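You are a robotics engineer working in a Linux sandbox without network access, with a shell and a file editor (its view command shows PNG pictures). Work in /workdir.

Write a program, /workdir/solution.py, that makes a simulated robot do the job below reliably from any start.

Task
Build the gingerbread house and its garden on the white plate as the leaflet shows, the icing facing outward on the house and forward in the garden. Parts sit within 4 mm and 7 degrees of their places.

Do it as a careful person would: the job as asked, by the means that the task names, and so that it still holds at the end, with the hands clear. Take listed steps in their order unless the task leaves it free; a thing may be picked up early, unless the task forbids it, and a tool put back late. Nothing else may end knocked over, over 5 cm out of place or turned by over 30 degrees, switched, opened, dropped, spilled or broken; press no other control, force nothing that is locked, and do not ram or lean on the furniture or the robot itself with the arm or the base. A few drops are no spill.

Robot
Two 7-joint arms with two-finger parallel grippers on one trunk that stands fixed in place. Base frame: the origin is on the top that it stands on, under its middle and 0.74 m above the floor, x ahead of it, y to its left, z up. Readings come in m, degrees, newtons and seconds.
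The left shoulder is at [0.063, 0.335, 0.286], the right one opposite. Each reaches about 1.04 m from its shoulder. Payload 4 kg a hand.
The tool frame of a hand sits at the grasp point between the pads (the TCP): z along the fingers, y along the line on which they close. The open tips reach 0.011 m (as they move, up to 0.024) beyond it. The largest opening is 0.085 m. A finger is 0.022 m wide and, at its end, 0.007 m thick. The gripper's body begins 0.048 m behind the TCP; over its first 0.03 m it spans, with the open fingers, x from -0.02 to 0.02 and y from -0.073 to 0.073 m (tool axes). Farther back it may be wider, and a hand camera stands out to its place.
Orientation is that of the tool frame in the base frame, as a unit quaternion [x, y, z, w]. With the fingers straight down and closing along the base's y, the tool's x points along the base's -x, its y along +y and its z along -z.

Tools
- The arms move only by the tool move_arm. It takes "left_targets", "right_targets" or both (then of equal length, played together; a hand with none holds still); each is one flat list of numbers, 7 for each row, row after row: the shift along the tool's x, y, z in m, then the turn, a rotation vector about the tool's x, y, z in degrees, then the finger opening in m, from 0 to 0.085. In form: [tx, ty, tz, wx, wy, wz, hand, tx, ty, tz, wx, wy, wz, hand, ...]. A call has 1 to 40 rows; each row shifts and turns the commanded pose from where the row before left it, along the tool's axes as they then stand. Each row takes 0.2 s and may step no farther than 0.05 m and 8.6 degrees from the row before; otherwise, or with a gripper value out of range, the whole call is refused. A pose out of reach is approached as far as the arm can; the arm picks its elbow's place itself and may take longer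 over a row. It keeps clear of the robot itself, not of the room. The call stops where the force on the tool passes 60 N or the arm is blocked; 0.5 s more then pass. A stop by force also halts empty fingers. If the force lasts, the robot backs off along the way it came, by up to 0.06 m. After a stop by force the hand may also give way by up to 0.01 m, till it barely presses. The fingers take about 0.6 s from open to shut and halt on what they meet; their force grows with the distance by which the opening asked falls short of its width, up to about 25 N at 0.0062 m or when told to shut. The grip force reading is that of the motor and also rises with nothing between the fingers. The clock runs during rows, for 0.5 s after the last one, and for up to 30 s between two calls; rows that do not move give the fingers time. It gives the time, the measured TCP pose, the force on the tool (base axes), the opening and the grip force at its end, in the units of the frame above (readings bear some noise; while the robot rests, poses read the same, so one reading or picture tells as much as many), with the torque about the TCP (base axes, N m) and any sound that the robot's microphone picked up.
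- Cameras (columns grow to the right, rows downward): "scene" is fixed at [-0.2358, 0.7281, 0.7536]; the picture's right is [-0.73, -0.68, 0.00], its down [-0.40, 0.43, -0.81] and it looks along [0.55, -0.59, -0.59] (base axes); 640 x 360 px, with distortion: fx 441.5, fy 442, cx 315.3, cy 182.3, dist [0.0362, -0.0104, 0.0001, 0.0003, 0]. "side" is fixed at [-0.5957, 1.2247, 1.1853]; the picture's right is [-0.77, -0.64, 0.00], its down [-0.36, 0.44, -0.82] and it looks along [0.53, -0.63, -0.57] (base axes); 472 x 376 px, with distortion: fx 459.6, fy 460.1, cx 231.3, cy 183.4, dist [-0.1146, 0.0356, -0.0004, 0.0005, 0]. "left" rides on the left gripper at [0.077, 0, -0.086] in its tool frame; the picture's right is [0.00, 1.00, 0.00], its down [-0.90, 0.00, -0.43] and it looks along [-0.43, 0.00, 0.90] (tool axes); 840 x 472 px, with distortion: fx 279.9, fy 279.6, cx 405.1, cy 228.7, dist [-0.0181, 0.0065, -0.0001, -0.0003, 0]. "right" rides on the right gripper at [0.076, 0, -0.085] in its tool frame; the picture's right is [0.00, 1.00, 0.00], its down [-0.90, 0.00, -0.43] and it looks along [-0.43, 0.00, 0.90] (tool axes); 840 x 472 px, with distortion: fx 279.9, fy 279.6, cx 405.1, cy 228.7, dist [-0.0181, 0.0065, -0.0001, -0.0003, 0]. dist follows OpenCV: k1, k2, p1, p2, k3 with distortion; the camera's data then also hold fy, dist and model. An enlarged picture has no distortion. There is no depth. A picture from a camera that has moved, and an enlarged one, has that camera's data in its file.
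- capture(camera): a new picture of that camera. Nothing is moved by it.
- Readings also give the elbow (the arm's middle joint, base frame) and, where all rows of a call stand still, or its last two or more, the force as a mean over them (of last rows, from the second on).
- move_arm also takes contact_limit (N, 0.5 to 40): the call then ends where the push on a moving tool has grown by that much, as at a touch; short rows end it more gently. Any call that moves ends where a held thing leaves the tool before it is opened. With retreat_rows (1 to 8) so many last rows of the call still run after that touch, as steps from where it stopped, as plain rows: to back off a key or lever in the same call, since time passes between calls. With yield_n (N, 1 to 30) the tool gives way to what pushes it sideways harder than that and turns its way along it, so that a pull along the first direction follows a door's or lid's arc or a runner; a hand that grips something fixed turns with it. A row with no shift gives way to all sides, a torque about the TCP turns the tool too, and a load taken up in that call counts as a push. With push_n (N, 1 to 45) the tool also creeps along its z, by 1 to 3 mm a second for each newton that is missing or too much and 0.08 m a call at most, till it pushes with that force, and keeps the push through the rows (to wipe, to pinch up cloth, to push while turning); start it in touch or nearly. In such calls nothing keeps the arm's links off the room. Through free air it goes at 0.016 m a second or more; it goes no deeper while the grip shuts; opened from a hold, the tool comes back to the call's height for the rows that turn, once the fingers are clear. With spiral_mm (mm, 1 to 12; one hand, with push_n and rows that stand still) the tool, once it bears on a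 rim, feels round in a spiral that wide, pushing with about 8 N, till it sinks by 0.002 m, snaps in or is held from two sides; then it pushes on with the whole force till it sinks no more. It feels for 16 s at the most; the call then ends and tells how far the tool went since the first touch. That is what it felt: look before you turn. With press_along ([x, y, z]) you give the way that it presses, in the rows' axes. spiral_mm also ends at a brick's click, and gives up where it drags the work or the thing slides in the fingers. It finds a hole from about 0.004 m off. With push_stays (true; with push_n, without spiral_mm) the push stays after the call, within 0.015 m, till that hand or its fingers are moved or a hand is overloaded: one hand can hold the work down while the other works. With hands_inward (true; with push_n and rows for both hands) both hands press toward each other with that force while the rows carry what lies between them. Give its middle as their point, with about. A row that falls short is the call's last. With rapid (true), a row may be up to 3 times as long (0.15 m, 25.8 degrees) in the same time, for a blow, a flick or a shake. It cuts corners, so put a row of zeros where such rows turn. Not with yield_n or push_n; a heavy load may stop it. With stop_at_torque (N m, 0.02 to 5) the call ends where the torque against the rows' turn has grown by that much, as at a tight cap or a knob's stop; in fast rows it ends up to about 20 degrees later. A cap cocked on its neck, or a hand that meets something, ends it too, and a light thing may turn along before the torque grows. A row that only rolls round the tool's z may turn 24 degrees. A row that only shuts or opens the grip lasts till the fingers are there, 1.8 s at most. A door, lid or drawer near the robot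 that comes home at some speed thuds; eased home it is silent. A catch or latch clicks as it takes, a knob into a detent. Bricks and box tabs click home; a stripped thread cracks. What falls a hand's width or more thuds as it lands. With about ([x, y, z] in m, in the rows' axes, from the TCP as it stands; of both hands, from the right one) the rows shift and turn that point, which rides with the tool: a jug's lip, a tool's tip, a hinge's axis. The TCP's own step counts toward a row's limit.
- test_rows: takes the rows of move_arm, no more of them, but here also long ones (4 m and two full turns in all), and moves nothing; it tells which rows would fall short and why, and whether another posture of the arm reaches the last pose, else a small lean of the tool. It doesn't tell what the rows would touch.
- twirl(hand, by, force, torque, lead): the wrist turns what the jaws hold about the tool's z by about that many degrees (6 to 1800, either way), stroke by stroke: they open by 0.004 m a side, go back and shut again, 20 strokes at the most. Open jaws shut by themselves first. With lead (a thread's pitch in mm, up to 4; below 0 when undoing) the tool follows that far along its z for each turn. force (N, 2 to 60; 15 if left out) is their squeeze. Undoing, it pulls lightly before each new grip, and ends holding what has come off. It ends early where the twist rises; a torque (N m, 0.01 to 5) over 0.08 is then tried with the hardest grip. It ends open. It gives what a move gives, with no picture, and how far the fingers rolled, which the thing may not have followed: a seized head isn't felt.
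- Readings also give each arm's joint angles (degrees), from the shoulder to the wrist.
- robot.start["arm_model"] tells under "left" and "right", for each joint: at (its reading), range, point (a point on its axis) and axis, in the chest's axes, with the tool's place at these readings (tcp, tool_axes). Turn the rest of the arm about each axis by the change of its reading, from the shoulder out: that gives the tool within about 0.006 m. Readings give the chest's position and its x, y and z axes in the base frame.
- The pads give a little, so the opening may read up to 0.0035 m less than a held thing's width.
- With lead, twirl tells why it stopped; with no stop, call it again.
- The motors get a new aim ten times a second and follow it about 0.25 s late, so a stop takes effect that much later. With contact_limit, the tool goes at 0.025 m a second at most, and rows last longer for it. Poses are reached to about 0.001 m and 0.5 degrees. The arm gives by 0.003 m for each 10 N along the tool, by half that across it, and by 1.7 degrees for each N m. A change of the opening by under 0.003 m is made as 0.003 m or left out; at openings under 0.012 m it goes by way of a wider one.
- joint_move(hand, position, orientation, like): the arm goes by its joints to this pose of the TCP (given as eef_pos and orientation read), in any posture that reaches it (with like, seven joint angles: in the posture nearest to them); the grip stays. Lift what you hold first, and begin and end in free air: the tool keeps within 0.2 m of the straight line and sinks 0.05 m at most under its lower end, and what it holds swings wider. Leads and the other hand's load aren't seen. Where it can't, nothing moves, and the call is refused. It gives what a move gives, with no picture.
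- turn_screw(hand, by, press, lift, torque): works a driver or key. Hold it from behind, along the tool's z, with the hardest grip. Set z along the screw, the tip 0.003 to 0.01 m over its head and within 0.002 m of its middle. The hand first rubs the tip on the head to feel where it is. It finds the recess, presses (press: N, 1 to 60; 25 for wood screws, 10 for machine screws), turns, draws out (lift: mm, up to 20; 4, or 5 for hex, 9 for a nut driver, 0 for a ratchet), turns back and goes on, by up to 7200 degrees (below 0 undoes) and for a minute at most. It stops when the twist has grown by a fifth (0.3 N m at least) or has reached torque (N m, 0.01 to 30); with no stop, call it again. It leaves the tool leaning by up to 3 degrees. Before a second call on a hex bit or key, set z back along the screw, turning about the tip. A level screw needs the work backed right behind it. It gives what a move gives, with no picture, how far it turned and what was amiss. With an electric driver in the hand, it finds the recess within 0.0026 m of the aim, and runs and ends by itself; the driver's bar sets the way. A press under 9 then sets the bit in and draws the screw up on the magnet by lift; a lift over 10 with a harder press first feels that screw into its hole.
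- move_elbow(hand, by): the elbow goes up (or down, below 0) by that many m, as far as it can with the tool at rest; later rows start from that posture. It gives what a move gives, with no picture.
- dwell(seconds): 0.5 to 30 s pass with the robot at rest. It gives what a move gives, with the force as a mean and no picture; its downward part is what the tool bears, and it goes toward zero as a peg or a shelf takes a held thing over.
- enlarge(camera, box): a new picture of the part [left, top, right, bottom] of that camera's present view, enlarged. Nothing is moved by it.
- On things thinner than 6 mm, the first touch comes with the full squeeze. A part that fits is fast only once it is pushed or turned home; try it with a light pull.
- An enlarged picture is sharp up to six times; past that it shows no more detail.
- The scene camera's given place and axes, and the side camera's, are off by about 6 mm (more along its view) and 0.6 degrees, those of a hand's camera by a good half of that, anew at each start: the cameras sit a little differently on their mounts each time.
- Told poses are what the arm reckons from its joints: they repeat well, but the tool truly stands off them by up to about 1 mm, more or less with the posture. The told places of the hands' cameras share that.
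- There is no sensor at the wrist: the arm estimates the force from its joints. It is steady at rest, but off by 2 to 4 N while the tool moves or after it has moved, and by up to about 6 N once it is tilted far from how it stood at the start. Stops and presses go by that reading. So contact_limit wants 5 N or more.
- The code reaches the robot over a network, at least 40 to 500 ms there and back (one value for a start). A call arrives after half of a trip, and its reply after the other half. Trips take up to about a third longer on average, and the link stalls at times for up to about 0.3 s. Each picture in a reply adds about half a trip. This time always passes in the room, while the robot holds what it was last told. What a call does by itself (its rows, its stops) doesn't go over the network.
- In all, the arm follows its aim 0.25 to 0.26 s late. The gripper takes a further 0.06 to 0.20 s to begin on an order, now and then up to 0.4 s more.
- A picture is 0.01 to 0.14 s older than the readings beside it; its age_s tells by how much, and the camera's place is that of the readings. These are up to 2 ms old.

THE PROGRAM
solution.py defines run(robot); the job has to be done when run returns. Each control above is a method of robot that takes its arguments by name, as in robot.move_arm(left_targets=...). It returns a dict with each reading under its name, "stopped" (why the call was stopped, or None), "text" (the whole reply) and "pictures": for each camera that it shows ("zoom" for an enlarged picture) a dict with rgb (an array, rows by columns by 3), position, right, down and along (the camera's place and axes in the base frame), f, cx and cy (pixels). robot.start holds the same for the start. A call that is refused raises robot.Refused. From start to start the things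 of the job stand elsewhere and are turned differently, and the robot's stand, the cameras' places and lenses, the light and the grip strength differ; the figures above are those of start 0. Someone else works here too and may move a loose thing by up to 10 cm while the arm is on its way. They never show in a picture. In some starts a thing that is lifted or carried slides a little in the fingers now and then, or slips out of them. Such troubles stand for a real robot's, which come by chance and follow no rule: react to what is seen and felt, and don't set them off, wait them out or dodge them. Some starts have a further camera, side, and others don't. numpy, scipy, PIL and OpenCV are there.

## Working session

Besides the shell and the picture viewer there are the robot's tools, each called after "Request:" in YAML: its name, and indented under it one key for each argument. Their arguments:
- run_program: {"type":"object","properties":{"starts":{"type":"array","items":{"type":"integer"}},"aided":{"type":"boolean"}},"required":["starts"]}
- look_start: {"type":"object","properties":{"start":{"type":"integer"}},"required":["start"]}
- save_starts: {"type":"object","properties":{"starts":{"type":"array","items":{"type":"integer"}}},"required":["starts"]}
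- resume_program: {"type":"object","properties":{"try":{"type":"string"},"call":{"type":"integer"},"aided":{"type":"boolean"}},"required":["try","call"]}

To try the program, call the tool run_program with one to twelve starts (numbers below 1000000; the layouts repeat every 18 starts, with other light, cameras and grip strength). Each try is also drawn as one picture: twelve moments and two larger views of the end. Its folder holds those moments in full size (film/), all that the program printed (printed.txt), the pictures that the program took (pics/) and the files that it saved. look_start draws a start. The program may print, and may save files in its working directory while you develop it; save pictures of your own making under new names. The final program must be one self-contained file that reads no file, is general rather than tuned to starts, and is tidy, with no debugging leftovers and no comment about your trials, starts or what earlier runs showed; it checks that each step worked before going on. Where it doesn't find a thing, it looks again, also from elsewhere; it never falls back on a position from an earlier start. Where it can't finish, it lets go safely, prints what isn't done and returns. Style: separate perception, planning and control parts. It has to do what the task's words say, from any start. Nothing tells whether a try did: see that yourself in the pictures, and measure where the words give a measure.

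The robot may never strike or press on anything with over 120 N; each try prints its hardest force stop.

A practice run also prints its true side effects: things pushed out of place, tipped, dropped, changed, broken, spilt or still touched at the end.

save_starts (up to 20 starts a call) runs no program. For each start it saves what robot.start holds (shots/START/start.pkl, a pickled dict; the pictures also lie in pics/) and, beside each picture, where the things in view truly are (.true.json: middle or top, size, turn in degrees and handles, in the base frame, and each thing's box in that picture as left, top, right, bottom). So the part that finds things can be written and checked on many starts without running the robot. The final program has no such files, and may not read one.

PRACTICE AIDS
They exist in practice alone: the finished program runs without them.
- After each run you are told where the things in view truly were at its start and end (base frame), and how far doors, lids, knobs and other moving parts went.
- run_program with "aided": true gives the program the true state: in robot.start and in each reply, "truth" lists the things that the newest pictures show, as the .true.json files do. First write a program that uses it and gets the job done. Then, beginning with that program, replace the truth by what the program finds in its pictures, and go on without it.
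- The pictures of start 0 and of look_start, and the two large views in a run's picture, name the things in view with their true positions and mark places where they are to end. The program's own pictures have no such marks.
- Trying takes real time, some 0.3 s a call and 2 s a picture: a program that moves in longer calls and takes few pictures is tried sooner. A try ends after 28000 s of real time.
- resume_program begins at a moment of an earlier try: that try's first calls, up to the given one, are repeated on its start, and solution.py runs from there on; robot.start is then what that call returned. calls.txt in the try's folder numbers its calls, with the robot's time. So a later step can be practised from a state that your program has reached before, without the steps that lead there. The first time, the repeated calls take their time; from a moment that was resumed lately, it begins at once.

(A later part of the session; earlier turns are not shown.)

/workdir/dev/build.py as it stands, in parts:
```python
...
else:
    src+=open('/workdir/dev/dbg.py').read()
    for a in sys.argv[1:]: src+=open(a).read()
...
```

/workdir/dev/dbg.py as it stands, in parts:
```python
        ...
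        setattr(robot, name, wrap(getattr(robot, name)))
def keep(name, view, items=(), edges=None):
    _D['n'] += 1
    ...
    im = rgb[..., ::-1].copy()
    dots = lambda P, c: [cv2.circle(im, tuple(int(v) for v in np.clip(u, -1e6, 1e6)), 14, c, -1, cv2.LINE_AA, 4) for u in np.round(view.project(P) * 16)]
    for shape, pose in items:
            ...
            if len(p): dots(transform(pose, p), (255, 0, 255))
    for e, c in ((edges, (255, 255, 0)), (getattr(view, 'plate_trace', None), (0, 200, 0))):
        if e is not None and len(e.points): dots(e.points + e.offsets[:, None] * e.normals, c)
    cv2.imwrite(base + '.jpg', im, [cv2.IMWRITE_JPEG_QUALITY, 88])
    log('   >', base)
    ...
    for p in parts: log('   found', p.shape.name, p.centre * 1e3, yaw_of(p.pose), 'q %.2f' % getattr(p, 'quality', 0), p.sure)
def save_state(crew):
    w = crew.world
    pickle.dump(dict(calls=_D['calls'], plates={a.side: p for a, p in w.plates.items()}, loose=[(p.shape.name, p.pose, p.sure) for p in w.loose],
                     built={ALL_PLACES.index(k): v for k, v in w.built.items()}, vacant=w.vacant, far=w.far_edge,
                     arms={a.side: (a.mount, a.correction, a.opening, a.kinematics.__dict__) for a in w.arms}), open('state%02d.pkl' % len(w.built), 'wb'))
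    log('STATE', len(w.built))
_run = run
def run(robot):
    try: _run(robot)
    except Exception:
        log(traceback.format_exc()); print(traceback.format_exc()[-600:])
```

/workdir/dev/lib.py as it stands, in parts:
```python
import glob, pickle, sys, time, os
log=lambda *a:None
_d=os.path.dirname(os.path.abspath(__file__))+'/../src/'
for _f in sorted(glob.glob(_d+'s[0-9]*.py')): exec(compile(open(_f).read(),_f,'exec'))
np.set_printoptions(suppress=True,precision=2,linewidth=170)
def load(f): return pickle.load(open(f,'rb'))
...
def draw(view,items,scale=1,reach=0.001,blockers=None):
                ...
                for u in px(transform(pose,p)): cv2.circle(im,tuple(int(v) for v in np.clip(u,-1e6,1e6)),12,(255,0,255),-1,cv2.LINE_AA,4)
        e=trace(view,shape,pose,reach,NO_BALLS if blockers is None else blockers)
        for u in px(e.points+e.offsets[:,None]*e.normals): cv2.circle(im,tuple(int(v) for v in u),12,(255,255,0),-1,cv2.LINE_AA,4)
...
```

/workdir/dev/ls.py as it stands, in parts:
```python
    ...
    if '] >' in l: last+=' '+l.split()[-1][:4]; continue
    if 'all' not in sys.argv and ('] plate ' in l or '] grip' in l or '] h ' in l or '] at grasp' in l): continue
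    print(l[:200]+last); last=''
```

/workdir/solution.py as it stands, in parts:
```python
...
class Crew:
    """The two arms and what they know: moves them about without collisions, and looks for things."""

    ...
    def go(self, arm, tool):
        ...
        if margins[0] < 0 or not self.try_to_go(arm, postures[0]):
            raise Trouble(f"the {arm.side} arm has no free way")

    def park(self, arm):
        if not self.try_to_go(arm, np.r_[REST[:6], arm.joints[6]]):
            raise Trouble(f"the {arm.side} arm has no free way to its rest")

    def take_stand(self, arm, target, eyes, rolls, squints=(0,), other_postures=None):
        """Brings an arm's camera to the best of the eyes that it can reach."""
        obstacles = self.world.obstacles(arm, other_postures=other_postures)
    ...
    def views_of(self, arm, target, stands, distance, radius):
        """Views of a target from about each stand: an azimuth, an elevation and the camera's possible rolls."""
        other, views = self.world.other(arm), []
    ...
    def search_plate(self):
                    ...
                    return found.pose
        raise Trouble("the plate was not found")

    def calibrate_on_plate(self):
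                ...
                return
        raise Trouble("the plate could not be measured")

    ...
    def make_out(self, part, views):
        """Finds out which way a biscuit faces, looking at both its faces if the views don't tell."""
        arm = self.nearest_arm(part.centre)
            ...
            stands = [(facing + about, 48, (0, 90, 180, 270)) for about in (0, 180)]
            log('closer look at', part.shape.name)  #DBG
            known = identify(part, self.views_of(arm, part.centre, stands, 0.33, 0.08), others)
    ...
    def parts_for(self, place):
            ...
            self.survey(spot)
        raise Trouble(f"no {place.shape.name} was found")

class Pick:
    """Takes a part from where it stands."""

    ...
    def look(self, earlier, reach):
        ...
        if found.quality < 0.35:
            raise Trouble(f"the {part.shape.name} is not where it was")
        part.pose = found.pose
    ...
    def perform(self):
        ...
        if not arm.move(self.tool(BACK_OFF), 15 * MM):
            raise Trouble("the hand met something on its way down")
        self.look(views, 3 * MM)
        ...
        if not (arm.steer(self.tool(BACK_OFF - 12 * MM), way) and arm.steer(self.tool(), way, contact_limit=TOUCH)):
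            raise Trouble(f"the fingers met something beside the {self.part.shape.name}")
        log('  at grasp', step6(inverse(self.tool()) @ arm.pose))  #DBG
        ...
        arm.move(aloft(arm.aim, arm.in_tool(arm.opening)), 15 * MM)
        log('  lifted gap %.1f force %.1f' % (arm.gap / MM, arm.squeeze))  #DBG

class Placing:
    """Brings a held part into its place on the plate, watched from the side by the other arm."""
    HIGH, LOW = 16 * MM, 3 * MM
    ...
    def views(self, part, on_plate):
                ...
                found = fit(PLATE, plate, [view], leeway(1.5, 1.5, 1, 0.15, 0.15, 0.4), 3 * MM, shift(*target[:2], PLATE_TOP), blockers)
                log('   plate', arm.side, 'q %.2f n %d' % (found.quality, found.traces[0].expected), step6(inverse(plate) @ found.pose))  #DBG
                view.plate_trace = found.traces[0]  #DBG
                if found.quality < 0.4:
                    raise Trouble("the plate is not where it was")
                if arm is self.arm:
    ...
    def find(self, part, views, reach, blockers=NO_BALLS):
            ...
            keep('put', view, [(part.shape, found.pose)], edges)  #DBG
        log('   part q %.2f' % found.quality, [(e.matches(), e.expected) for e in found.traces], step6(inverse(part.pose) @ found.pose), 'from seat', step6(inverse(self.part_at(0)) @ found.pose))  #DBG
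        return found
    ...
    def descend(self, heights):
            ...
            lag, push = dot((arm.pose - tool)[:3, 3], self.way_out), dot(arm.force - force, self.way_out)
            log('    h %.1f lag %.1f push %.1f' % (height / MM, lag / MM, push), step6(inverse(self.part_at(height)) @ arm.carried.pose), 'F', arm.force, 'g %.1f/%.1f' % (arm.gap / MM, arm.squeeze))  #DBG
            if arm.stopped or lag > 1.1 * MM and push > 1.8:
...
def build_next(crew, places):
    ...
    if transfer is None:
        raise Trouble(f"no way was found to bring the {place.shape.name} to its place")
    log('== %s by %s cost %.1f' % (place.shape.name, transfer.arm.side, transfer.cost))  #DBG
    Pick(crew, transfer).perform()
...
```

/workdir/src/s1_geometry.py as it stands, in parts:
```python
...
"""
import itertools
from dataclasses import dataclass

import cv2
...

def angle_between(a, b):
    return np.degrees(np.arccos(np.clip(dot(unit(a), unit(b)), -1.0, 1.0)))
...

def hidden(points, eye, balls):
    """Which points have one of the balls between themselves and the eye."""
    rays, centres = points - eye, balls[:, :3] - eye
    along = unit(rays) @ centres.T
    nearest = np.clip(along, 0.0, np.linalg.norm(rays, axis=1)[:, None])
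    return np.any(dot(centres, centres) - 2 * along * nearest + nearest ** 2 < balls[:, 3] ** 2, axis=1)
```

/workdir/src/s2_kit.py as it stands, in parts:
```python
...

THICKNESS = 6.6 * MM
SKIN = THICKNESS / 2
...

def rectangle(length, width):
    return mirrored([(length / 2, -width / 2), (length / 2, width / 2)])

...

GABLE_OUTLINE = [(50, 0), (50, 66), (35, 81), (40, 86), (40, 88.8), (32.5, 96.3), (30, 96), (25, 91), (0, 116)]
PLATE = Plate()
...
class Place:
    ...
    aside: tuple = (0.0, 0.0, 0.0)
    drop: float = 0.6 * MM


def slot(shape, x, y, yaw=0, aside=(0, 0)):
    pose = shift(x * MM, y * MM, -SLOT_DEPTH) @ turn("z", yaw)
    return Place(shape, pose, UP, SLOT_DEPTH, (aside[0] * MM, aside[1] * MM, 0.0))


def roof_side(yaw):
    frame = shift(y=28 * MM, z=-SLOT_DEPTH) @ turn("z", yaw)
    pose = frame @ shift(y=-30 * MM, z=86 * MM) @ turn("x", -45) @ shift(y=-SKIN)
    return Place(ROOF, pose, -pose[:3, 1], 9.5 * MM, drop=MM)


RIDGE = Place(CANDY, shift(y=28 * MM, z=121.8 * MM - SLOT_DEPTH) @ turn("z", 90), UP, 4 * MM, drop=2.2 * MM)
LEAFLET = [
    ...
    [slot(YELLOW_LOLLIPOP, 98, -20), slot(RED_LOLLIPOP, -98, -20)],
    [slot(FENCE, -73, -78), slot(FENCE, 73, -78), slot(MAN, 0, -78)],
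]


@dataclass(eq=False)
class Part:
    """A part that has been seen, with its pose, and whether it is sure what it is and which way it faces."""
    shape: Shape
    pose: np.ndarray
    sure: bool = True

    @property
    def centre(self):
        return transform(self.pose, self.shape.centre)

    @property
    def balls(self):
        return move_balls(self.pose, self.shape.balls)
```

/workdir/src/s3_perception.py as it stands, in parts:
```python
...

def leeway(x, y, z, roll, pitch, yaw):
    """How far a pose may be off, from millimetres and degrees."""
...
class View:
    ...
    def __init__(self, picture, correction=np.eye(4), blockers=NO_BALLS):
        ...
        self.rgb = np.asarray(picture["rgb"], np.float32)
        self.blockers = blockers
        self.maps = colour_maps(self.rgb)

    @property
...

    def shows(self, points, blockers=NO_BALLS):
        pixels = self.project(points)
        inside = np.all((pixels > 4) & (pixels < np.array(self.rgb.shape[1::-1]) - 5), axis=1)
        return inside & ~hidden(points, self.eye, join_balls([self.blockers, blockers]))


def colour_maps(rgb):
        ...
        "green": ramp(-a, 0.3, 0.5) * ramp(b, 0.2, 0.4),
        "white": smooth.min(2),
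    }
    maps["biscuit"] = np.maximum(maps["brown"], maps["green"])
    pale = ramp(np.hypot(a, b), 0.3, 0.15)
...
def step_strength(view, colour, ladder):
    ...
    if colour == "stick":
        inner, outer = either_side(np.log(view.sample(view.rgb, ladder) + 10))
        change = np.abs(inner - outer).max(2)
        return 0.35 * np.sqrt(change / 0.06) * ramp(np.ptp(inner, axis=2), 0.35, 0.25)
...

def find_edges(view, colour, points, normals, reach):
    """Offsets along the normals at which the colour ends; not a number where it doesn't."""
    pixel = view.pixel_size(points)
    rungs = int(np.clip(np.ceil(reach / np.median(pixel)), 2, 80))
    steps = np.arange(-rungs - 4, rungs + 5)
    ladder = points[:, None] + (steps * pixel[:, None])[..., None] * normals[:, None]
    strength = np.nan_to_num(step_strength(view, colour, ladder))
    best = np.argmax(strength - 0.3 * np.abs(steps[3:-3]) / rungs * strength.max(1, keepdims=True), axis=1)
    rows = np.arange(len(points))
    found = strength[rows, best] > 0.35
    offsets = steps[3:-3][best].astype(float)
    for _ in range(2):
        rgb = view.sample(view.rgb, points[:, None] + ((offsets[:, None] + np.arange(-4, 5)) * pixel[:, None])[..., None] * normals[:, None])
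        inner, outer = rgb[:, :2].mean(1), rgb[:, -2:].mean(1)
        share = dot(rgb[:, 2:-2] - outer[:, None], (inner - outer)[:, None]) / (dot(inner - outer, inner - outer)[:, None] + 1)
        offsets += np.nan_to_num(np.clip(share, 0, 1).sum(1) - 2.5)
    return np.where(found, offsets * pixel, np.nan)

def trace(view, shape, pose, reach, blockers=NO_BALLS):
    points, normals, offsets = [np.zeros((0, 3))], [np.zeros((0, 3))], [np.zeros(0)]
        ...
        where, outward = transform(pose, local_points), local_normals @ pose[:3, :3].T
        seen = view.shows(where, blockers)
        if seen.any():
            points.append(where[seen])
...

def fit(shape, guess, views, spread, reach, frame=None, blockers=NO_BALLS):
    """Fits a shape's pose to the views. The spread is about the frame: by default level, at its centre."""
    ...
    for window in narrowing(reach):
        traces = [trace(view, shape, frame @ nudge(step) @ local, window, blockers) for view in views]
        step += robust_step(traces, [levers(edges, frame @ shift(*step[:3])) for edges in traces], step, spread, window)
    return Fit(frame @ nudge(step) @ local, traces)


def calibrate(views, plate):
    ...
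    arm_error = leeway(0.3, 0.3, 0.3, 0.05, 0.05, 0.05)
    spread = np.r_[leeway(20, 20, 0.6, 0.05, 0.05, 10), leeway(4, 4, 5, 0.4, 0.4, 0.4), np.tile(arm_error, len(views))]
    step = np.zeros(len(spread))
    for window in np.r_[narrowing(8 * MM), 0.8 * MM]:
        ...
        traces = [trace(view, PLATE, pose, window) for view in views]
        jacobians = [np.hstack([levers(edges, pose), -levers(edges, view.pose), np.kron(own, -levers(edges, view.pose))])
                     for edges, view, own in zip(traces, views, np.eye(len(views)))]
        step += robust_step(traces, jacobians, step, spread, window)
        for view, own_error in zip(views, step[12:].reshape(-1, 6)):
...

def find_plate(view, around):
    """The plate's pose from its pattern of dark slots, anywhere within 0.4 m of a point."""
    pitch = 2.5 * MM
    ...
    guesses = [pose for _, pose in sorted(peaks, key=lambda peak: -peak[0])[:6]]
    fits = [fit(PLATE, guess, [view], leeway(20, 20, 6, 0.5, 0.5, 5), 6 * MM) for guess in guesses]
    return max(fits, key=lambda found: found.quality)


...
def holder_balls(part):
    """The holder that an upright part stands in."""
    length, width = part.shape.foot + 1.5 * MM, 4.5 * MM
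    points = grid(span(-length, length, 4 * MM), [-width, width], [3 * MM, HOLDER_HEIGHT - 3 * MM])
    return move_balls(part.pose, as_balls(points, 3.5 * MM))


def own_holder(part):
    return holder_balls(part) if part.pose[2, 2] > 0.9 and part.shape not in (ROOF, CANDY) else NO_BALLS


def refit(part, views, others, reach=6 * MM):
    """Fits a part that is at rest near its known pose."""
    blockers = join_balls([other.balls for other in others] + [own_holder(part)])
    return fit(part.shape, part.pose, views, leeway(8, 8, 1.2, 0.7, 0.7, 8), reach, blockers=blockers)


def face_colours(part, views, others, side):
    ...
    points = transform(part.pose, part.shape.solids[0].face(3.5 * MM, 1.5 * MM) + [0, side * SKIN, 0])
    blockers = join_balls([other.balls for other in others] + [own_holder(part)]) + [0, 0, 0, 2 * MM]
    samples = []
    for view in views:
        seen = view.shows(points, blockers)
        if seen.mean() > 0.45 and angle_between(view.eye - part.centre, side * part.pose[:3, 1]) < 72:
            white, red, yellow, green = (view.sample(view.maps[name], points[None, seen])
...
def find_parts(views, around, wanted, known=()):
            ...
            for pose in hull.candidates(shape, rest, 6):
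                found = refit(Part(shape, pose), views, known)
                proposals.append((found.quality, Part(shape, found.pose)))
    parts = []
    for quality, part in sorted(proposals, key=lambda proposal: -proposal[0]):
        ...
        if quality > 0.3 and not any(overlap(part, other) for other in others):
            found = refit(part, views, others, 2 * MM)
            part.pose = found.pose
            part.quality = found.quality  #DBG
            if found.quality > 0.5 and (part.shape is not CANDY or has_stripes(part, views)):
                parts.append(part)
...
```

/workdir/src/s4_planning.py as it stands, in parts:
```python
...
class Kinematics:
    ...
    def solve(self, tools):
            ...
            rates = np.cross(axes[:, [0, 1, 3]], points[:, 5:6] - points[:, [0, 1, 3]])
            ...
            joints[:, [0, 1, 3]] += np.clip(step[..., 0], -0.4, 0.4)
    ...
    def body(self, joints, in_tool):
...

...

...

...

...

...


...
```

View /workdir/v/a.png

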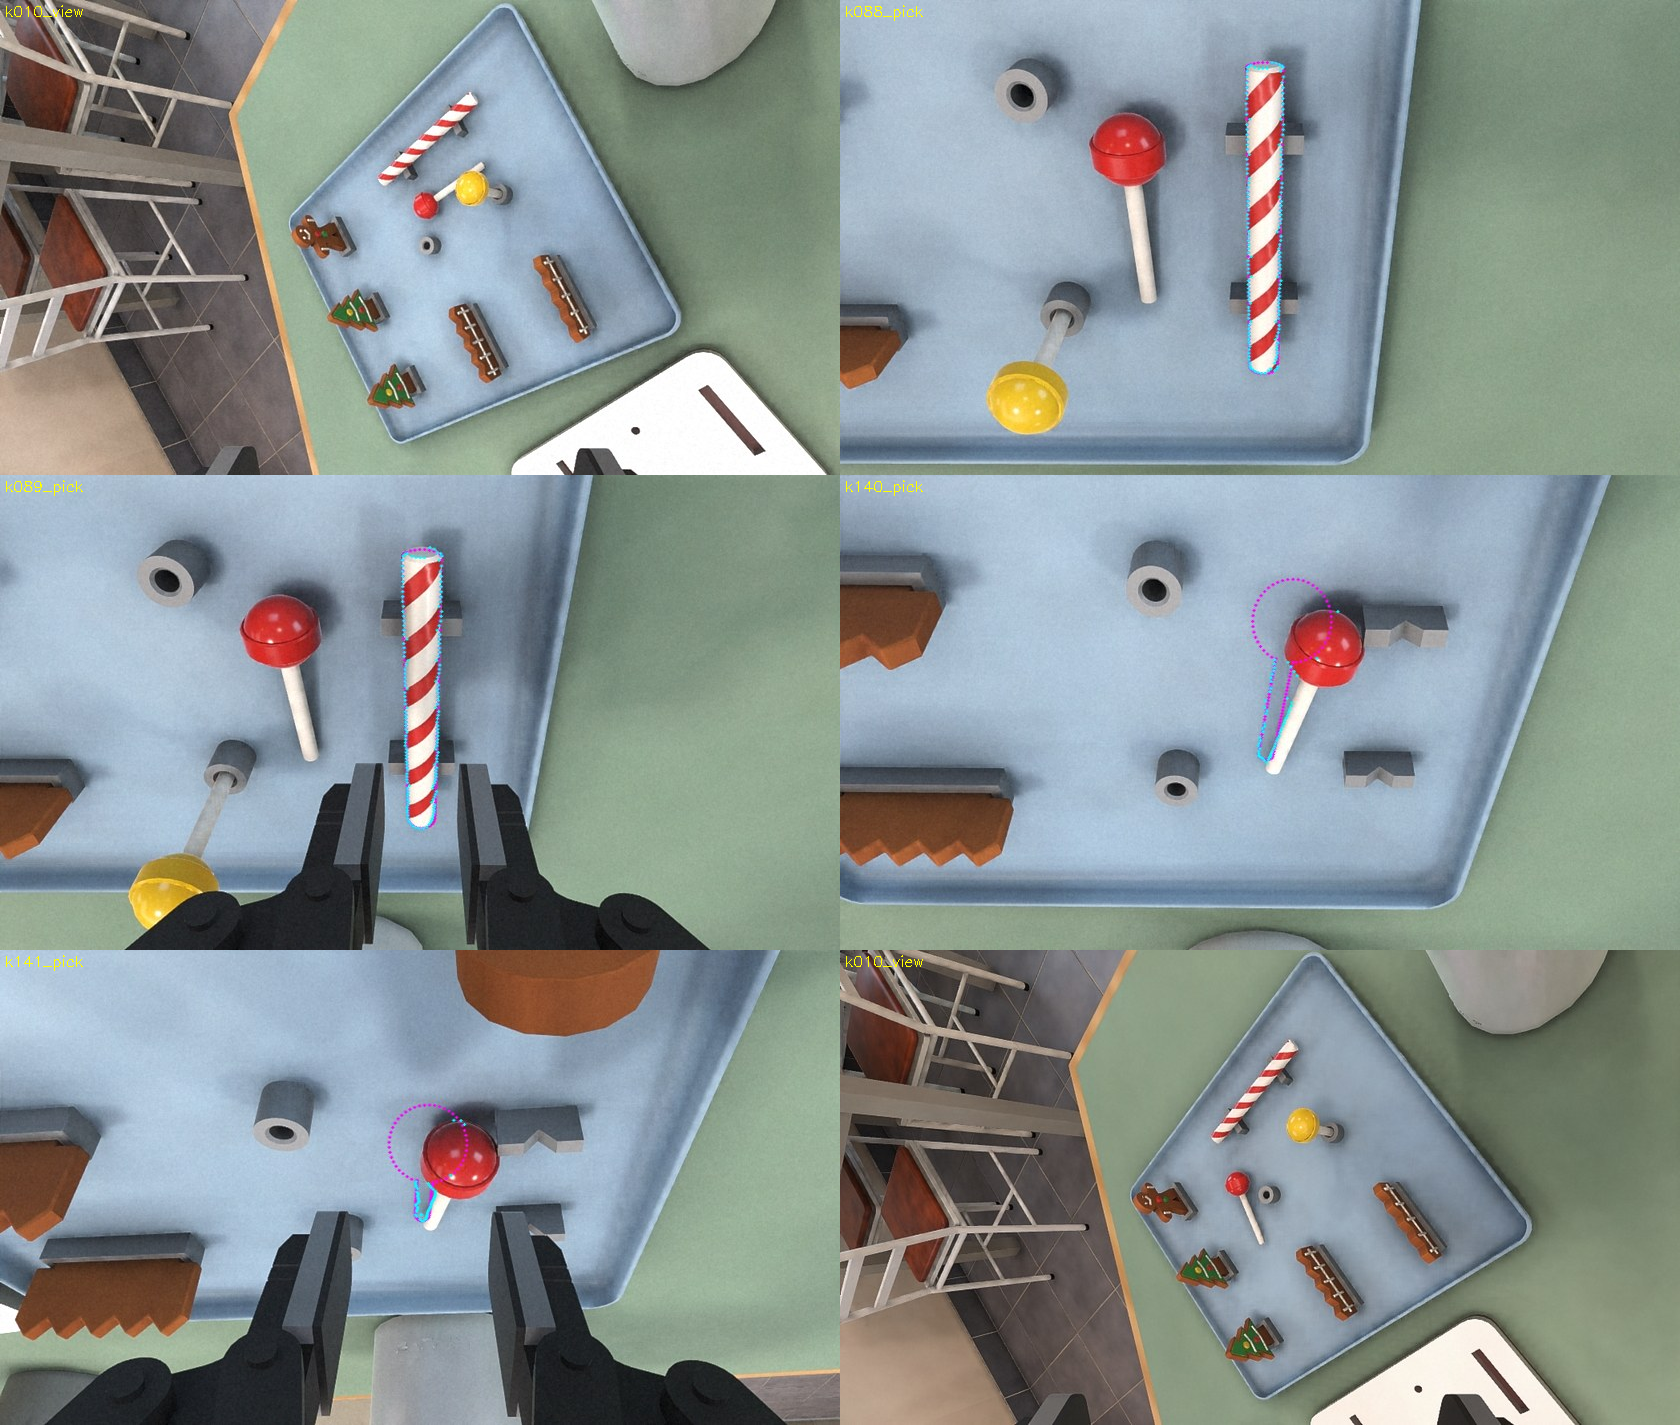

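```bash
cd /workdir && cp -r src src_v1
python3 - <<'EOF'
import re
p='/workdir/src/s1_geometry.py'; s=open(p).read()
s=s.replace("import itertools\nfrom dataclasses import dataclass\n","import copy\nimport itertools\nfrom collections import Counter\nfrom dataclasses import dataclass, field, replace\n")
s=s.replace('''def angle_between(a, b):''','''def length(vectors):
    return np.linalg.norm(vectors, axis=-1)


def angle_between(a, b):''')
s=s.replace('''def hidden(points, eye, balls):
    """Which points have one of the balls between themselves and the eye."""
    rays, centres = points - eye, balls[:, :3] - eye
    along = unit(rays) @ centres.T
    nearest = np.clip(along, 0.0, np.linalg.norm(rays, axis=1)[:, None])
''','''def hidden(points, eye, balls, behind=0.0):
    """Which points have one of the balls between themselves and the eye, or up to so far behind them."""
    rays, centres = points - eye, balls[:, :3] - eye
    along = unit(rays) @ centres.T
    nearest = np.clip(along, 0.0, length(rays)[:, None] + behind)
''')
open(p,'w').write(s)

p='/workdir/src/s2_kit.py'; s=open(p).read()
s=s.replace("THICKNESS = 6.6 * MM","THICKNESS = 6.9 * MM")
s=s.replace("GABLE_OUTLINE = [(50, 0), (50, 66), (35, 81), (40, 86), (40, 88.8), (32.5, 96.3), (30, 96), (25, 91), (0, 116)]",
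            "GABLE_OUTLINE = [(50, 0), (50, 66), (35, 81), (40.3, 86.3), (40.8, 89.7), (33.7, 96.8), (30.3, 96.3), (25, 91),\n                 (0, 116)]")
s=s.replace("return Place(ROOF, pose, -pose[:3, 1], 9.5 * MM, drop=MM)","return Place(ROOF, pose, -pose[:3, 1], 10.3 * MM, drop=MM)")
s=s.replace('''    drop: float = 0.6 * MM

''','''    drop: float = 0.6 * MM

    def holds(self, pose):
        """Whether a part with this pose in the plate's frame sits well within the limits."""
        off = inverse(self.pose) @ pose
        along, across, upright = np.diag(off)[:3]
        cosine = {CANDY: abs(along), ROOF: min(abs(along), across)}.get(self.shape, min(along, across, upright))
        angle = np.degrees(np.arccos(min(upright if self.shape in LOLLIPOPS else cosine, 1.0)))
        return length(transform(off, self.shape.centre) - self.shape.centre) < 3.2 * MM and angle < 6

''')
s=s.replace('''    [slot(FENCE, -73, -78), slot(FENCE, 73, -78), slot(MAN, 0, -78)],
]
''','''    [slot(FENCE, -73, -78), slot(FENCE, 73, -78), slot(MAN, 0, -78)],
]
ALL_PLACES = [place for step in LEAFLET for place in step]
BEARING_PLACES = ALL_PLACES[:ALL_PLACES.index(RIDGE)]
''')
s=s.replace('''    """A part that has been seen, with its pose, and whether it is sure what it is and which way it faces."""
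    shape: Shape
    pose: np.ndarray
    sure: bool = True
''','''    """A part that has been seen: its pose, whether its kind and facing are sure, and the way to lift it."""
    shape: Shape
    pose: np.ndarray
    sure: bool = True
    way_out: np.ndarray = field(default_factory=UP.copy)
''')
s=s.replace('''    @property
    def balls(self):
        return move_balls(self.pose, self.shape.balls)
''','''    @property
    def balls(self):
        return move_balls(self.pose, self.shape.balls)

    @property
    def lies(self):
        return self.shape not in (ROOF, CANDY) and self.pose[2, 2] < 0.7
''')
s=s.replace("def rectangle(length, width):\n    return mirrored([(length / 2, -width / 2), (length / 2, width / 2)])","def rectangle(width, height):\n    return mirrored([(width / 2, -height / 2), (width / 2, height / 2)])")
open(p,'w').write(s)
EOF
python3 - <<'EOF'
import pickle,numpy as np
d=pickle.load(open('/workdir/dev/parts.pkl','rb'))
for k in range(18):
    plate,ps=d[k]; print(k,np.round(plate[:2,3],3),round(np.degrees(np.arctan2(plate[1,0],plate[0,0]))),[(n[:3],round(p[2,2],2),round(p[1,3],2)) for n,p in ps if 'lolli' in n])
EOF
python3 -V
```

```text
0 [ 0.184 -0.011] -91 [('red', np.float64(0.14), np.float64(-0.37)), ('yel', np.float64(1.0), np.float64(-0.33))]
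1 [ 0.283 -0.033] -180 [('red', np.float64(0.14), np.float64(-0.44)), ('yel', np.float64(1.0), np.float64(-0.38))]
2 [ 0.262 -0.007] -86 [('yel', np.float64(1.0), np.float64(-0.32)), ('red', np.float64(0.15), np.float64(-0.36))]
3 [0.269 0.02 ] 7 [('red', np.float64(0.14), np.float64(-0.33)), ('yel', np.float64(1.0), np.float64(-0.33))]
4 [ 0.309 -0.017] -88 [('red', np.float64(0.14), np.float64(-0.31)), ('yel', np.float64(1.0), np.float64(-0.33))]
5 [0.317 0.013] -91 [('yel', np.float64(1.0), np.float64(-0.33)), ('red', np.float64(0.15), np.float64(-0.23))]
6 [ 0.299 -0.039] -2 [('yel', np.float64(1.0), np.float64(-0.37)), ('red', np.float64(0.15), np.float64(-0.41))]
7 [ 0.263 -0.049] -91 [('red', np.float64(0.15), np.float64(-0.28)), ('yel', np.float64(1.0), np.float64(-0.36))]
8 [ 0.228 -0.002] 103 [('red', np.float64(0.16), np.float64(-0.37)), ('yel', np.float64(1.0), np.float64(-0.34))]
9 [0.274 0.008] -82 [('red', np.float64(0.15), np.float64(-0.25)), ('yel', np.float64(1.0), np.float64(-0.32))]
10 [ 0.229 -0.028] 91 [('red', np.float64(0.15), np.float64(-0.33)), ('yel', np.float64(1.0), np.float64(-0.37))]
11 [ 0.212 -0.05 ] 102 [('red', np.float64(0.15), np.float64(-0.38)), ('yel', np.float64(1.0), np.float64(-0.38))]
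12 [ 0.325 -0.04 ] -99 [('red', np.float64(0.15), np.float64(-0.37)), ('yel', np.float64(1.0), np.float64(-0.37))]
13 [ 0.27  -0.058] 3 [('red', np.float64(0.16), np.float64(-0.36)), ('yel', np.float64(1.0), np.float64(-0.36))]
14 [ 0.249 -0.051] -90 [('yel', np.float64(1.0), np.float64(-0.36)), ('red', np.float64(0.15), np.float64(-0.34))]
15 [ 0.279 -0.077] 12 [('red', np.float64(0.14), np.float64(-0.41)), ('yel', np.float64(1.0), np.float64(-0.42))]
16 [0.267 0.011] -68 [('red', np.float64(0.15), np.float64(-0.37)), ('yel', np.float64(1.0), np.float64(-0.32))]
17 [0.268 0.017] -24 [('red', np.float64(0.14), np.float64(-0.3)), ('yel', np.float64(1.0), np.float64(-0.32))]
Python 3.13.15
```

```bash
cd /workdir && python3 - <<'EOF'
p='/workdir/src/s3_perception.py'; s=open(p).read()
def rep(a,b):
    global s
    assert s.count(a)==1,(s.count(a),a)
    s=s.replace(a,b)
rep('''        self.blockers = blockers
        self.maps = colour_maps(self.rgb)
''','''        self.blockers, self.biscuits = blockers, NO_BALLS
        self.maps = colour_maps(self.rgb)

    def among(self, parts, blockers=NO_BALLS):
        """This view with other things in it that may hide what is looked for, or be mistaken for it."""
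        view = copy.copy(self)
        bodies = join_balls([blockers] + [part.balls for part in parts]) + [0, 0, 0, MM]
        view.blockers = join_balls([self.blockers, bodies])
        view.biscuits = join_balls([part.balls for part in parts if part.shape in (ROOF, *UPRIGHT_BISCUITS)])
        return view
''')
rep('''    def shows(self, points, blockers=NO_BALLS):
        pixels = self.project(points)
        inside = np.all((pixels > 4) & (pixels < np.array(self.rgb.shape[1::-1]) - 5), axis=1)
        return inside & ~hidden(points, self.eye, join_balls([self.blockers, blockers]))
''','''    def shows(self, points):
        pixels = self.project(points)
        inside = np.all((pixels > 4) & (pixels < np.array(self.rgb.shape[1::-1]) - 5), axis=1)
        return inside & ~hidden(points, self.eye, self.blockers)
''')
rep('''        "white": smooth.min(2),
    }''','''        "white": smooth.min(2),
        "tone": np.log(cv2.GaussianBlur(rgb, (0, 0), 1.5) + 10),
    }''')
rep('''        inner, outer = either_side(np.log(view.sample(view.rgb, ladder) + 10))
        change''','''        inner, outer = either_side(view.sample(view.maps["tone"], ladder))
        change''')
rep('''def find_edges(view, colour, points, normals, reach):
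    """Offsets along the normals at which the colour ends; not a number where it doesn't."""
    pixel = view.pixel_size(points)
    rungs = int(np.clip(np.ceil(reach / np.median(pixel)), 2, 80))
    steps = np.arange(-rungs - 4, rungs + 5)
    ladder = points[:, None] + (steps * pixel[:, None])[..., None] * normals[:, None]
    strength = np.nan_to_num(step_strength(view, colour, ladder))
''','''def find_edges(view, colour, points, normals, reach):
    """Offsets along the normals at which the colour ends; not a number where it doesn't."""
    def ladder(steps):
        return points[:, None] + (steps * pixel[:, None])[..., None] * normals[:, None]

    pixel = view.pixel_size(points)
    rungs = int(np.clip(np.ceil(reach / np.median(pixel)), 2, 80))
    steps = np.arange(-rungs - 4, rungs + 5)
    strength = np.nan_to_num(step_strength(view, colour, ladder(steps)))
''')
rep('''    rows = np.arange(len(points))
    found = strength[rows, best] > 0.35
''','''    found = strength[np.arange(len(points)), best] > 0.35
''')
rep('''        rgb = view.sample(view.rgb, points[:, None] + ((offsets[:, None] + np.arange(-4, 5)) * pixel[:, None])[..., None] * normals[:, None])
        inner, outer = rgb[:, :2].mean(1), rgb[:, -2:].mean(1)
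        share = dot(rgb[:, 2:-2] - outer[:, None], (inner - outer)[:, None]) / (dot(inner - outer, inner - outer)[:, None] + 1)
''','''        rgb = view.sample(view.rgb, ladder(offsets[:, None] + np.arange(-4, 5)))
        inner, outer = rgb[:, :2].mean(1, keepdims=True), rgb[:, -2:].mean(1, keepdims=True)
        share = dot(rgb[:, 2:-2] - outer, inner - outer) / (dot(inner - outer, inner - outer) + 1)
''')
rep("def trace(view, shape, pose, reach, blockers=NO_BALLS):","def trace(view, shape, pose, reach):")
rep('''        seen = view.shows(where, blockers)
        if seen.any():''','''        seen = view.shows(where)
        if colour == "biscuit":
            seen &= ~hidden(where + MM * outward, view.eye, view.biscuits, behind=0.3)
        if seen.any():''')
rep('''    @property
    def quality(self):
        """The share of the silhouette in sight that lies on an edge."""
        return sum(edges.matches() for edges in self.traces) / max(sum(edges.expected for edges in self.traces), 20)
''','''    @property
    def in_sight(self):
        return sum(edges.expected for edges in self.traces)

    @property
    def quality(self):
        """The share of the silhouette in sight that lies on an edge."""
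        return sum(edges.matches() for edges in self.traces) / max(self.in_sight, 20)
''')
rep("def fit(shape, guess, views, spread, reach, frame=None, blockers=NO_BALLS):","def fit(shape, guess, views, spread, reach, frame=None):")
rep('''        traces = [trace(view, shape, frame @ nudge(step) @ local, window, blockers) for view in views]
        step += robust_step(traces, [levers(edges, frame @ shift(*step[:3])) for edges in traces], step, spread, window)
    return Fit(frame @ nudge(step) @ local, traces)
''','''        traces = [trace(view, shape, frame @ nudge(step) @ local, window) for view in views]
        jacobians = [levers(edges, frame @ shift(*step[:3])) for edges in traces]
        step += robust_step(traces, jacobians, step, spread, window)
    return Fit(frame @ nudge(step) @ local, traces)


def best_of(fits):
    return max(fits, key=lambda found: found.quality)
''')
rep('''    spread = np.r_[leeway(20, 20, 0.6, 0.05, 0.05, 10), leeway(4, 4, 5, 0.4, 0.4, 0.4), np.tile(arm_error, len(views))]
''','''    spread = np.r_[leeway(20, 20, 0.6, 0.05, 0.05, 10), leeway(4, 4, 5, 0.4, 0.4, 0.4)]
    spread = np.r_[spread, np.tile(arm_error, len(views))]
''')
rep('''        jacobians = [np.hstack([levers(edges, pose), -levers(edges, view.pose), np.kron(own, -levers(edges, view.pose))])
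                     for edges, view, own in zip(traces, views, np.eye(len(views)))]
''','''        jacobians = [np.hstack([levers(edges, pose), np.kron(np.r_[1, own], -levers(edges, view.pose))])
                     for edges, view, own in zip(traces, views, np.eye(len(views)))]
''')
rep('''def find_plate(view, around):
    """The plate's pose from its pattern of dark slots, anywhere within 0.4 m of a point."""''','''def find_plate(view, around, built):
    """The plate's pose from its pattern of dark slots, within 0.4 m of a point and with what is built on it."""''')
rep('''    fits = [fit(PLATE, guess, [view], leeway(20, 20, 6, 0.5, 0.5, 5), 6 * MM) for guess in guesses]
    return max(fits, key=lambda found: found.quality)
''','''    found = best_of(fit(PLATE, guess, [view.among(parts_on(guess, built))], leeway(20, 20, 6, 0.5, 0.5, 5), 6 * MM)
                    for guess in guesses)
    return Fit(levelled(found.pose, [shift(z=PLATE_TOP)]), found.traces)


def parts_on(plate, built):
    return [Part(place.shape, plate @ pose) for place, pose in built.items()]


def levelled(pose, rests):
    """The pose with the height and the lean of the resting pose that is most like it."""
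    rest = min(rests, key=lambda rest: length(rest[2] - pose[2]) + 20 * abs(rest[2, 3] - pose[2, 3]))
    turned = pose[:3, :3] @ rest[:3, :3].T
    yaw = np.degrees(np.arctan2(turned[1, 0] - turned[0, 1], turned[0, 0] + turned[1, 1]))
    return make_pose(turn("z", yaw)[:3, :3] @ rest[:3, :3], np.r_[pose[:2, 3], rest[2, 3]])
''')
rep('''    length, width = part.shape.foot + 1.5 * MM, 4.5 * MM
    points = grid(span(-length, length, 4 * MM), [-width, width], [3 * MM, HOLDER_HEIGHT - 3 * MM])
    return move_balls(part.pose, as_balls(points, 3.5 * MM))


def own_holder(part):
    return holder_balls(part) if part.pose[2, 2] > 0.9 and part.shape not in (ROOF, CANDY) else NO_BALLS


def refit(part, views, others, reach=6 * MM):
    """Fits a part that is at rest near its known pose."""
    blockers = join_balls([other.balls for other in others] + [own_holder(part)])
    return fit(part.shape, part.pose, views, leeway(8, 8, 1.2, 0.7, 0.7, 8), reach, blockers=blockers)
''','''    if part.lies or part.shape in (ROOF, CANDY):
        return NO_BALLS
    end, side = part.shape.foot + 1.5 * MM, 4.5 * MM
    points = grid(span(-end, end, 4 * MM), [-side, side], [3 * MM, HOLDER_HEIGHT - 3 * MM])
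    return move_balls(part.pose, as_balls(points, 3 * MM))


def refit(part, views, others, reach=6 * MM, spread=leeway(8, 8, 0.1, 0.15, 0.15, 8)):
    """Fits a part that is at rest near its known pose."""
    return fit(part.shape, part.pose, [view.among(others, holder_balls(part)) for view in views], spread, reach)
''')
rep('''    """The holder that an upright part stands in."""''','''    """The holder or the slot that an upright part stands in."""''')
rep('''    blockers = join_balls([other.balls for other in others] + [own_holder(part)]) + [0, 0, 0, 2 * MM]
    samples = []
    for view in views:
        seen = view.shows(points, blockers)
''','''    samples = []
    for view in views:
        seen = view.among(others, holder_balls(part) + [0, 0, 0, MM]).shows(points)
''')
rep('''                found = refit(Part(shape, pose), views, known)
                proposals.append((found.quality, Part(shape, found.pose)))
''','''                found = refit(Part(shape, pose), views, known, spread=leeway(8, 8, 1.2, 0.7, 0.7, 8))
                proposals.append((found.quality, Part(shape, levelled(found.pose, resting_poses(shape)))))
''')
rep('''            found = refit(part, views, others, 2 * MM)
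            part.pose = found.pose
            part.quality = found.quality  #DBG
            if found.quality > 0.5 and''','''            found = refit(part, views, others, 3 * MM)
            part.pose = found.pose
            part.quality = found.quality  #DBG
            if found.quality > GOOD_FIT and''')
rep('''def leeway(x, y, z, roll, pitch, yaw):''','''GOOD_FIT = 0.5


def leeway(x, y, z, roll, pitch, yaw):''')
s=s.rstrip()+'''


def find_clutter(views, part, others):
    """Holders and rests near a part that lies on a tray: all that every view shows in a colour unlike the floor's."""
    x, y, _ = part.centre
    points = grid(span(x - 0.07, x + 0.07, 2 * MM), span(y - 0.07, y + 0.07, 2 * MM), [TRAY_FLOOR + 10 * MM])
    unlike = []
    for view in views:
        tones = view.sample(view.maps["tone"], points[None])[0]
        tones[~view.among([part, *others]).shows(points)] = np.nan
        tints = tones - tones.mean(1, keepdims=True)
        unlike.append(np.ptp(tints - np.nanmedian(tints, axis=0), axis=1))
    marked = (np.fmin.reduce(unlike) > 0.13) & (np.isfinite(unlike).sum(0) > 1)
    return as_balls(points[marked] + 2 * MM * UP, 2.5 * MM)


'''
open(p,'w').write(s)
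EOF
grep -n "np.linalg.norm" src/*.py | wc -l
```

```text
15
```

```bash
cd /workdir && python3 - <<'EOF'
p='/workdir/src/s4_planning.py'; s=open(p).read()
def rep(a,b):
    global s
    assert s.count(a)==1,(s.count(a),a)
    s=s.replace(a,b)
rep('''            step = np.linalg.solve(rates @ rates.transpose(0, 2, 1) + 1e-5 * np.eye(3), rates @ (wrist - points[:, 5])[..., None])
''','''            normal = rates @ rates.transpose(0, 2, 1) + 1e-5 * np.eye(3)
            step = np.linalg.solve(normal, rates @ (wrist - points[:, 5])[..., None])
''')
rep('''        links = np.concatenate([np.linspace(points[:, 1], points[:, 3], 9)[2:], np.linspace(points[:, 3], points[:, 5], 7)[1:]])
''','''        shoulder, elbow, wrist = points[:, 1], points[:, 3], points[:, 5]
        links = np.concatenate([np.linspace(shoulder, elbow, 9)[2:], np.linspace(elbow, wrist, 7)[1:]])
''')
rep('''            squares = dot(balls[..., :3], balls[..., :3])[..., None] - 2 * balls[..., :3] @ others[:, :3].T + dot(others[:, :3], others[:, :3])
''','''            these, those = balls[..., :3], others[:, :3]
            squares = dot(these, these)[..., None] - 2 * these @ those.T + dot(those, those)
''')
rep('''        self.clutter, self.vacant = NO_BALLS, []
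        self.far_edge = 0.4
''','''        self.clutter, self.vacant = NO_BALLS, []
        self.far_edge = 0.4
        self.failed = []
''')
rep('''    def standing(self, plate):
        return [Part(place.shape, plate @ pose) for place, pose in self.built.items()]

    def parts(self, arm, but=None):
        return [part for part in self.loose if part is not but] + self.standing(self.plates.get(arm))

    def obstacles(self, arm, but=None, other_postures=None):
        """All that an arm must avoid, but for one part; the other arm counts in the given postures or as it stands."""
        balls = [part.balls for part in self.parts(arm, but)] + [self.clutter, MAST, self.other(arm).balls(other_postures)]
''','''    def parts(self, arm, but=None):
        return [part for part in self.loose if part is not but] + parts_on(self.plates.get(arm), self.built)

    def open_places(self):
        """The empty places of the first step of the leaflet that has any."""
        steps = ([place for place in step if place not in self.built] for step in LEAFLET)
        return next(filter(None, steps), [])

    def lacking(self):
        """The shapes that are still needed but are neither in a hand nor known to lie anywhere."""
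        at_hand = [part for part in self.loose + [arm.held for arm in self.arms] if part and part.sure]
        needed = Counter(place.shape for place in ALL_PLACES if place not in self.built)
        return list(needed - Counter(part.shape for part in at_hand))

    def adopt(self, arm, part):
        """Notes a part that has been found: as built if it sits in a place of its own, else as loose."""
        pose = inverse(self.plates[arm]) @ part.pose
        for place in ALL_PLACES:
            if place.shape is part.shape and part.sure and place not in self.built and place.holds(pose):
                self.built[place] = pose
                return
        self.loose.append(part)

    def obstacles(self, arm, but=None, other_postures=None):
        """All that an arm must avoid but one part; the other arm counts in the given postures or as it stands."""
        balls = [part.balls for part in self.parts(arm, but)]
        balls += [self.clutter, MAST, self.other(arm).balls(other_postures)]
''')
rep('''def sight_share(shape, pose, eye, blockers):
    """The share of a part's lower silhouette that an eye can see."""
    points = transform(pose, np.vstack([points for _, points, _ in shape.contours(transform(inverse(pose), eye))]))
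    points = points[points[:, 2] < points[:, 2].min() + 35 * MM][::2]
    return 1.0 - hidden(points, eye, blockers).mean()


def eyes_beside(part, own_eye, blockers):
''','''def sight_share(part, eye, blockers, backdrop=NO_BALLS):
    """The share of a part's lower silhouette that an eye can see, and tell from what is behind it."""
    contours = part.shape.contours(transform(inverse(part.pose), eye))
    points = transform(part.pose, np.vstack([points for _, points, _ in contours]))
    points = points[points[:, 2] < points[:, 2].min() + 35 * MM][::2]
    lost = np.maximum(hidden(points, eye, blockers), 0.7 * hidden(points, eye, backdrop, behind=0.3))
    return 1.0 - lost.mean()


def eyes_beside(part, own_eye, blockers, backdrop):
''')
rep('''            share = sight_share(part.shape, part.pose, foot + 0.3 * direction(azimuth, elevation), blockers)
            eyes += [(foot + distance * direction(azimuth, elevation), 6 * (1 - across) + 8 * (1 - share) + elevation / 20 + distance / 0.1)
                     for distance in (0.26, 0.33, 0.4) if share > 0.4]
''','''            way = direction(azimuth, elevation)
            share = sight_share(part, foot + 0.3 * way, blockers, backdrop)
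            cost = 6 * (1 - across) + 8 * (1 - share) + elevation / 20
            eyes += [(foot + distance * way, cost + distance / 0.1) for distance in (0.26, 0.33, 0.4) if share > 0.25]
''')
rep('''        return obstacles.room(arm.kinematics.body(postures, arm.in_tool(arm.opening))) > 0 if len(postures) else []

    views = [(eye, roll, squint, cost + abs(squint) / 40) for eye, cost in eyes for roll in rolls for squint in squints]
''','''        return obstacles.room(arm.kinematics.body(postures, arm.in_tool())) > 0 if len(postures) else []

    views = [(eye, roll, squint, cost + abs(squint) / 40)
             for (eye, cost), roll, squint in itertools.product(eyes, rolls, squints)]
''')
rep("FACE_GRIP = Grip(6.8 * MM, 6.1 * MM, 0.4 * MM, 0.9 * MM)","FACE_GRIP = Grip(6.8 * MM, 6.1 * MM, 0.4 * MM, 0.7 * MM)")
rep('''    """The opening that the fingers read on a thing, usually and at least, and by how much less is asked of them."""
''','''    """The opening that the fingers read on a thing, as a rule and at least, and by how much less is asked of
    them, at first and at most. The parts are brittle, so that difference stays small.
    """
''')
rep("low_corner_depth(3.5 * MM, tilt)","low_corner_depth(3 * MM, tilt)")
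rep('''    if shape in LOLLIPOPS and part.pose[2, 2] > 0.7:
        for''','''    if shape in LOLLIPOPS and not part.lies:
        for''')
rep('''        for azimuth, tilt, skew in itertools.product(range(0, 360, 15), (35, 45, 55, 65, 82, 97, 112), span(-30, 30, 15)):
            frame = turn("z", azimuth) @ turn("y", tilt) @ turn("z", skew)
            grasps += pinches(shift(z=BALL_HEIGHT) @ frame, 0, BALL_GRIP, 5 * MM, abs(skew) / 15, 4 * MM * (tilt < 60))
''','''        tilts = (35, 45, 55, 65, 82, 97, 112)
        for azimuth, tilt, skew in itertools.product(range(0, 360, 15), tilts, span(-30, 30, 15)):
            frame, sideways = turn("z", azimuth) @ turn("y", tilt) @ turn("z", skew), 4 * MM * (tilt < 60)
            grasps += pinches(shift(z=BALL_HEIGHT) @ frame, 0, BALL_GRIP, 5 * MM, abs(skew) / 15, sideways)
''')
rep('''    axes = part.pose[2, :3] @ np.array([grasp.tool[:3, :3] for grasp in grasps])
    return [grasp for grasp, (_, y, z) in zip(grasps, axes) if z < -0.55 and abs(y) < (0.4 if shape in LOLLIPOPS else 0.75)]
''','''    rises = part.pose[2, :3] @ np.array([grasp.tool[:3, :3] for grasp in grasps])
    steepest = 0.4 if shape in LOLLIPOPS else 0.75
    return [grasp for grasp, (_, y, z) in zip(grasps, rises) if z < -0.55 and abs(y) < steepest]
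''')
rep('''    hand = arm.in_tool(max(grasp.grip.width for grasp in grasps[:1]) + OPEN_BY)
    backed, raised = tools @ shift(z=-BACK_OFF), shifted(tools, 30 * MM * way_out)
    bottoms = move_balls(raised @ inverse(np.array([grasp.tool for grasp in grasps])), shape.balls[::4])[..., 2].min(1)
''','''    hand = hand_balls(grasps[0].grip.width + OPEN_BY)
    backed, raised = tools @ shift(z=-BACK_OFF), shifted(tools, 30 * MM * way_out)
    raised_parts = raised @ inverse(np.array([grasp.tool for grasp in grasps]))
    bottoms = move_balls(raised_parts, shape.balls[::4])[..., 2].min(1)
''')
rep('''        bulk = np.min([obstacles.gap(body[:, hand_bulk(body)]) for body in bodies], axis=0)
''','''        bulk = np.min([obstacles.gap(body[:, body[0, :, 3] > 15 * MM]) for body in bodies], axis=0)
        links = np.min([obstacles.gap(body[:, body[0, :, 3] > 9 * MM]) for body in bodies], axis=0)
''')
rep('''        cost = (lean / 25) ** 2 + 3 * ramp(gap, 6 * MM, MM) + 3 * ramp(bulk, 30 * MM, 3 * MM) + unknown / (15 * MM)
        costs[able] = np.where((gap > MM) & (bulk > 4 * MM), cost + 2 * ramp(margin[able], 10, 2), np.inf)
    return costs, joints[0], joints[4]


def hand_bulk(bodies):
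    return bodies[0, :, 3] > 9 * MM
''','''        cost = (lean / 25) ** 2 + 3 * ramp(gap, 6 * MM, MM) + 3 * ramp(links, 30 * MM, 3 * MM) + unknown / (15 * MM)
        clear = (gap > MM) & (links > 4 * MM) & (bulk > 8 * MM)
        costs[able] = np.where(clear, cost + 2 * ramp(margin[able], 10, 2), np.inf)
    return costs, joints[4]
''')
rep('''    """What it costs to take or leave a part with each of the tool poses; infinite where it can't be done."""''',
'''    """What it costs to take or leave a part with each of the tool poses, and the postures with the part aloft.

    The cost is infinite where it can't be done.
    """''')
rep('''    goal: np.ndarray
    cost: float


def transfers_by''','''    goal: np.ndarray
    cost: float
    eyes_tried: list = field(default_factory=list)


def transfers_by''')
rep("    picks, _, lifted = station_costs(arm, part.shape, tools, grasps, UP, obstacles)","    picks, lifted = station_costs(arm, part.shape, tools, grasps, part.way_out, obstacles)")
rep('''    costs, _, arrived = station_costs(arm, part.shape, tools, [grasps[i] for i in chosen], frame[:3, :3] @ place.way_out, obstacles)
''','''    way_out = frame[:3, :3] @ place.way_out
    costs, arrived = station_costs(arm, part.shape, tools, [grasps[i] for i in chosen], way_out, obstacles)
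''')
rep("sight_share(part.shape, shifted(frame @ goal, rise), eye, obstacles.fine)","sight_share(Part(part.shape, shifted(frame @ goal, rise)), eye, obstacles.fine)")
rep('''    """The best way for either arm to bring a part to a place, or None."""
    transfers, grasps = [], grasps_of(part)
    for arm, grip in itertools.product(world.arms, {grasp.grip for grasp in grasps}):
        transfers += transfers_by(arm, part, [grasp for grasp in grasps if grasp.grip is grip], place,
                                  world.plates[arm] if on_plate else np.eye(4), world.obstacles(arm, part, REST[None]))
''','''    """The best way for either arm to bring a part to a place, or None. Grasps that have failed cost more."""
    transfers, grasps = [], grasps_of(part)
    for grasp, failed in itertools.product(grasps, world.failed):
        if failed.part.shape is part.shape and np.abs(failed.grasp.tool - grasp.tool).max() < 0.2:
            grasp.cost += 1.5
    for arm, grip in itertools.product(world.arms, dict.fromkeys(grasp.grip for grasp in grasps)):
        frame, obstacles = world.plates[arm] if on_plate else np.eye(4), world.obstacles(arm, part, REST[None])
        alike = [grasp for grasp in grasps if grasp.grip is grip]
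        transfers += transfers_by(arm, part, alike, place, frame, obstacles)
''')
open(p,'w').write(s)

p='/workdir/src/s2_kit.py'; s=open(p).read()
rep('UP, 4 * MM, drop=2.2 * MM)','UP, 8 * MM, drop=2.2 * MM)')
open(p,'w').write(s)

p='/workdir/src/s3_perception.py'; s=open(p).read()
rep('''def parts_on(plate, built):''','''def register(view, plate, near):
    """The plate's pose as one view shows it, most exactly near a point; None if it is not there any more."""
    found = fit(PLATE, plate, [view], leeway(1.5, 1.5, 1, 0.15, 0.15, 0.4), 3 * MM, shift(*near[:2], PLATE_TOP))
    log('   plate q %.2f n %d' % (found.quality, found.in_sight), step6(inverse(plate) @ found.pose))  #DBG
    _D['plate_trace'] = found.traces[0]  #DBG
    if found.in_sight < 30:
        return found.pose if found.quality > 0.8 else plate
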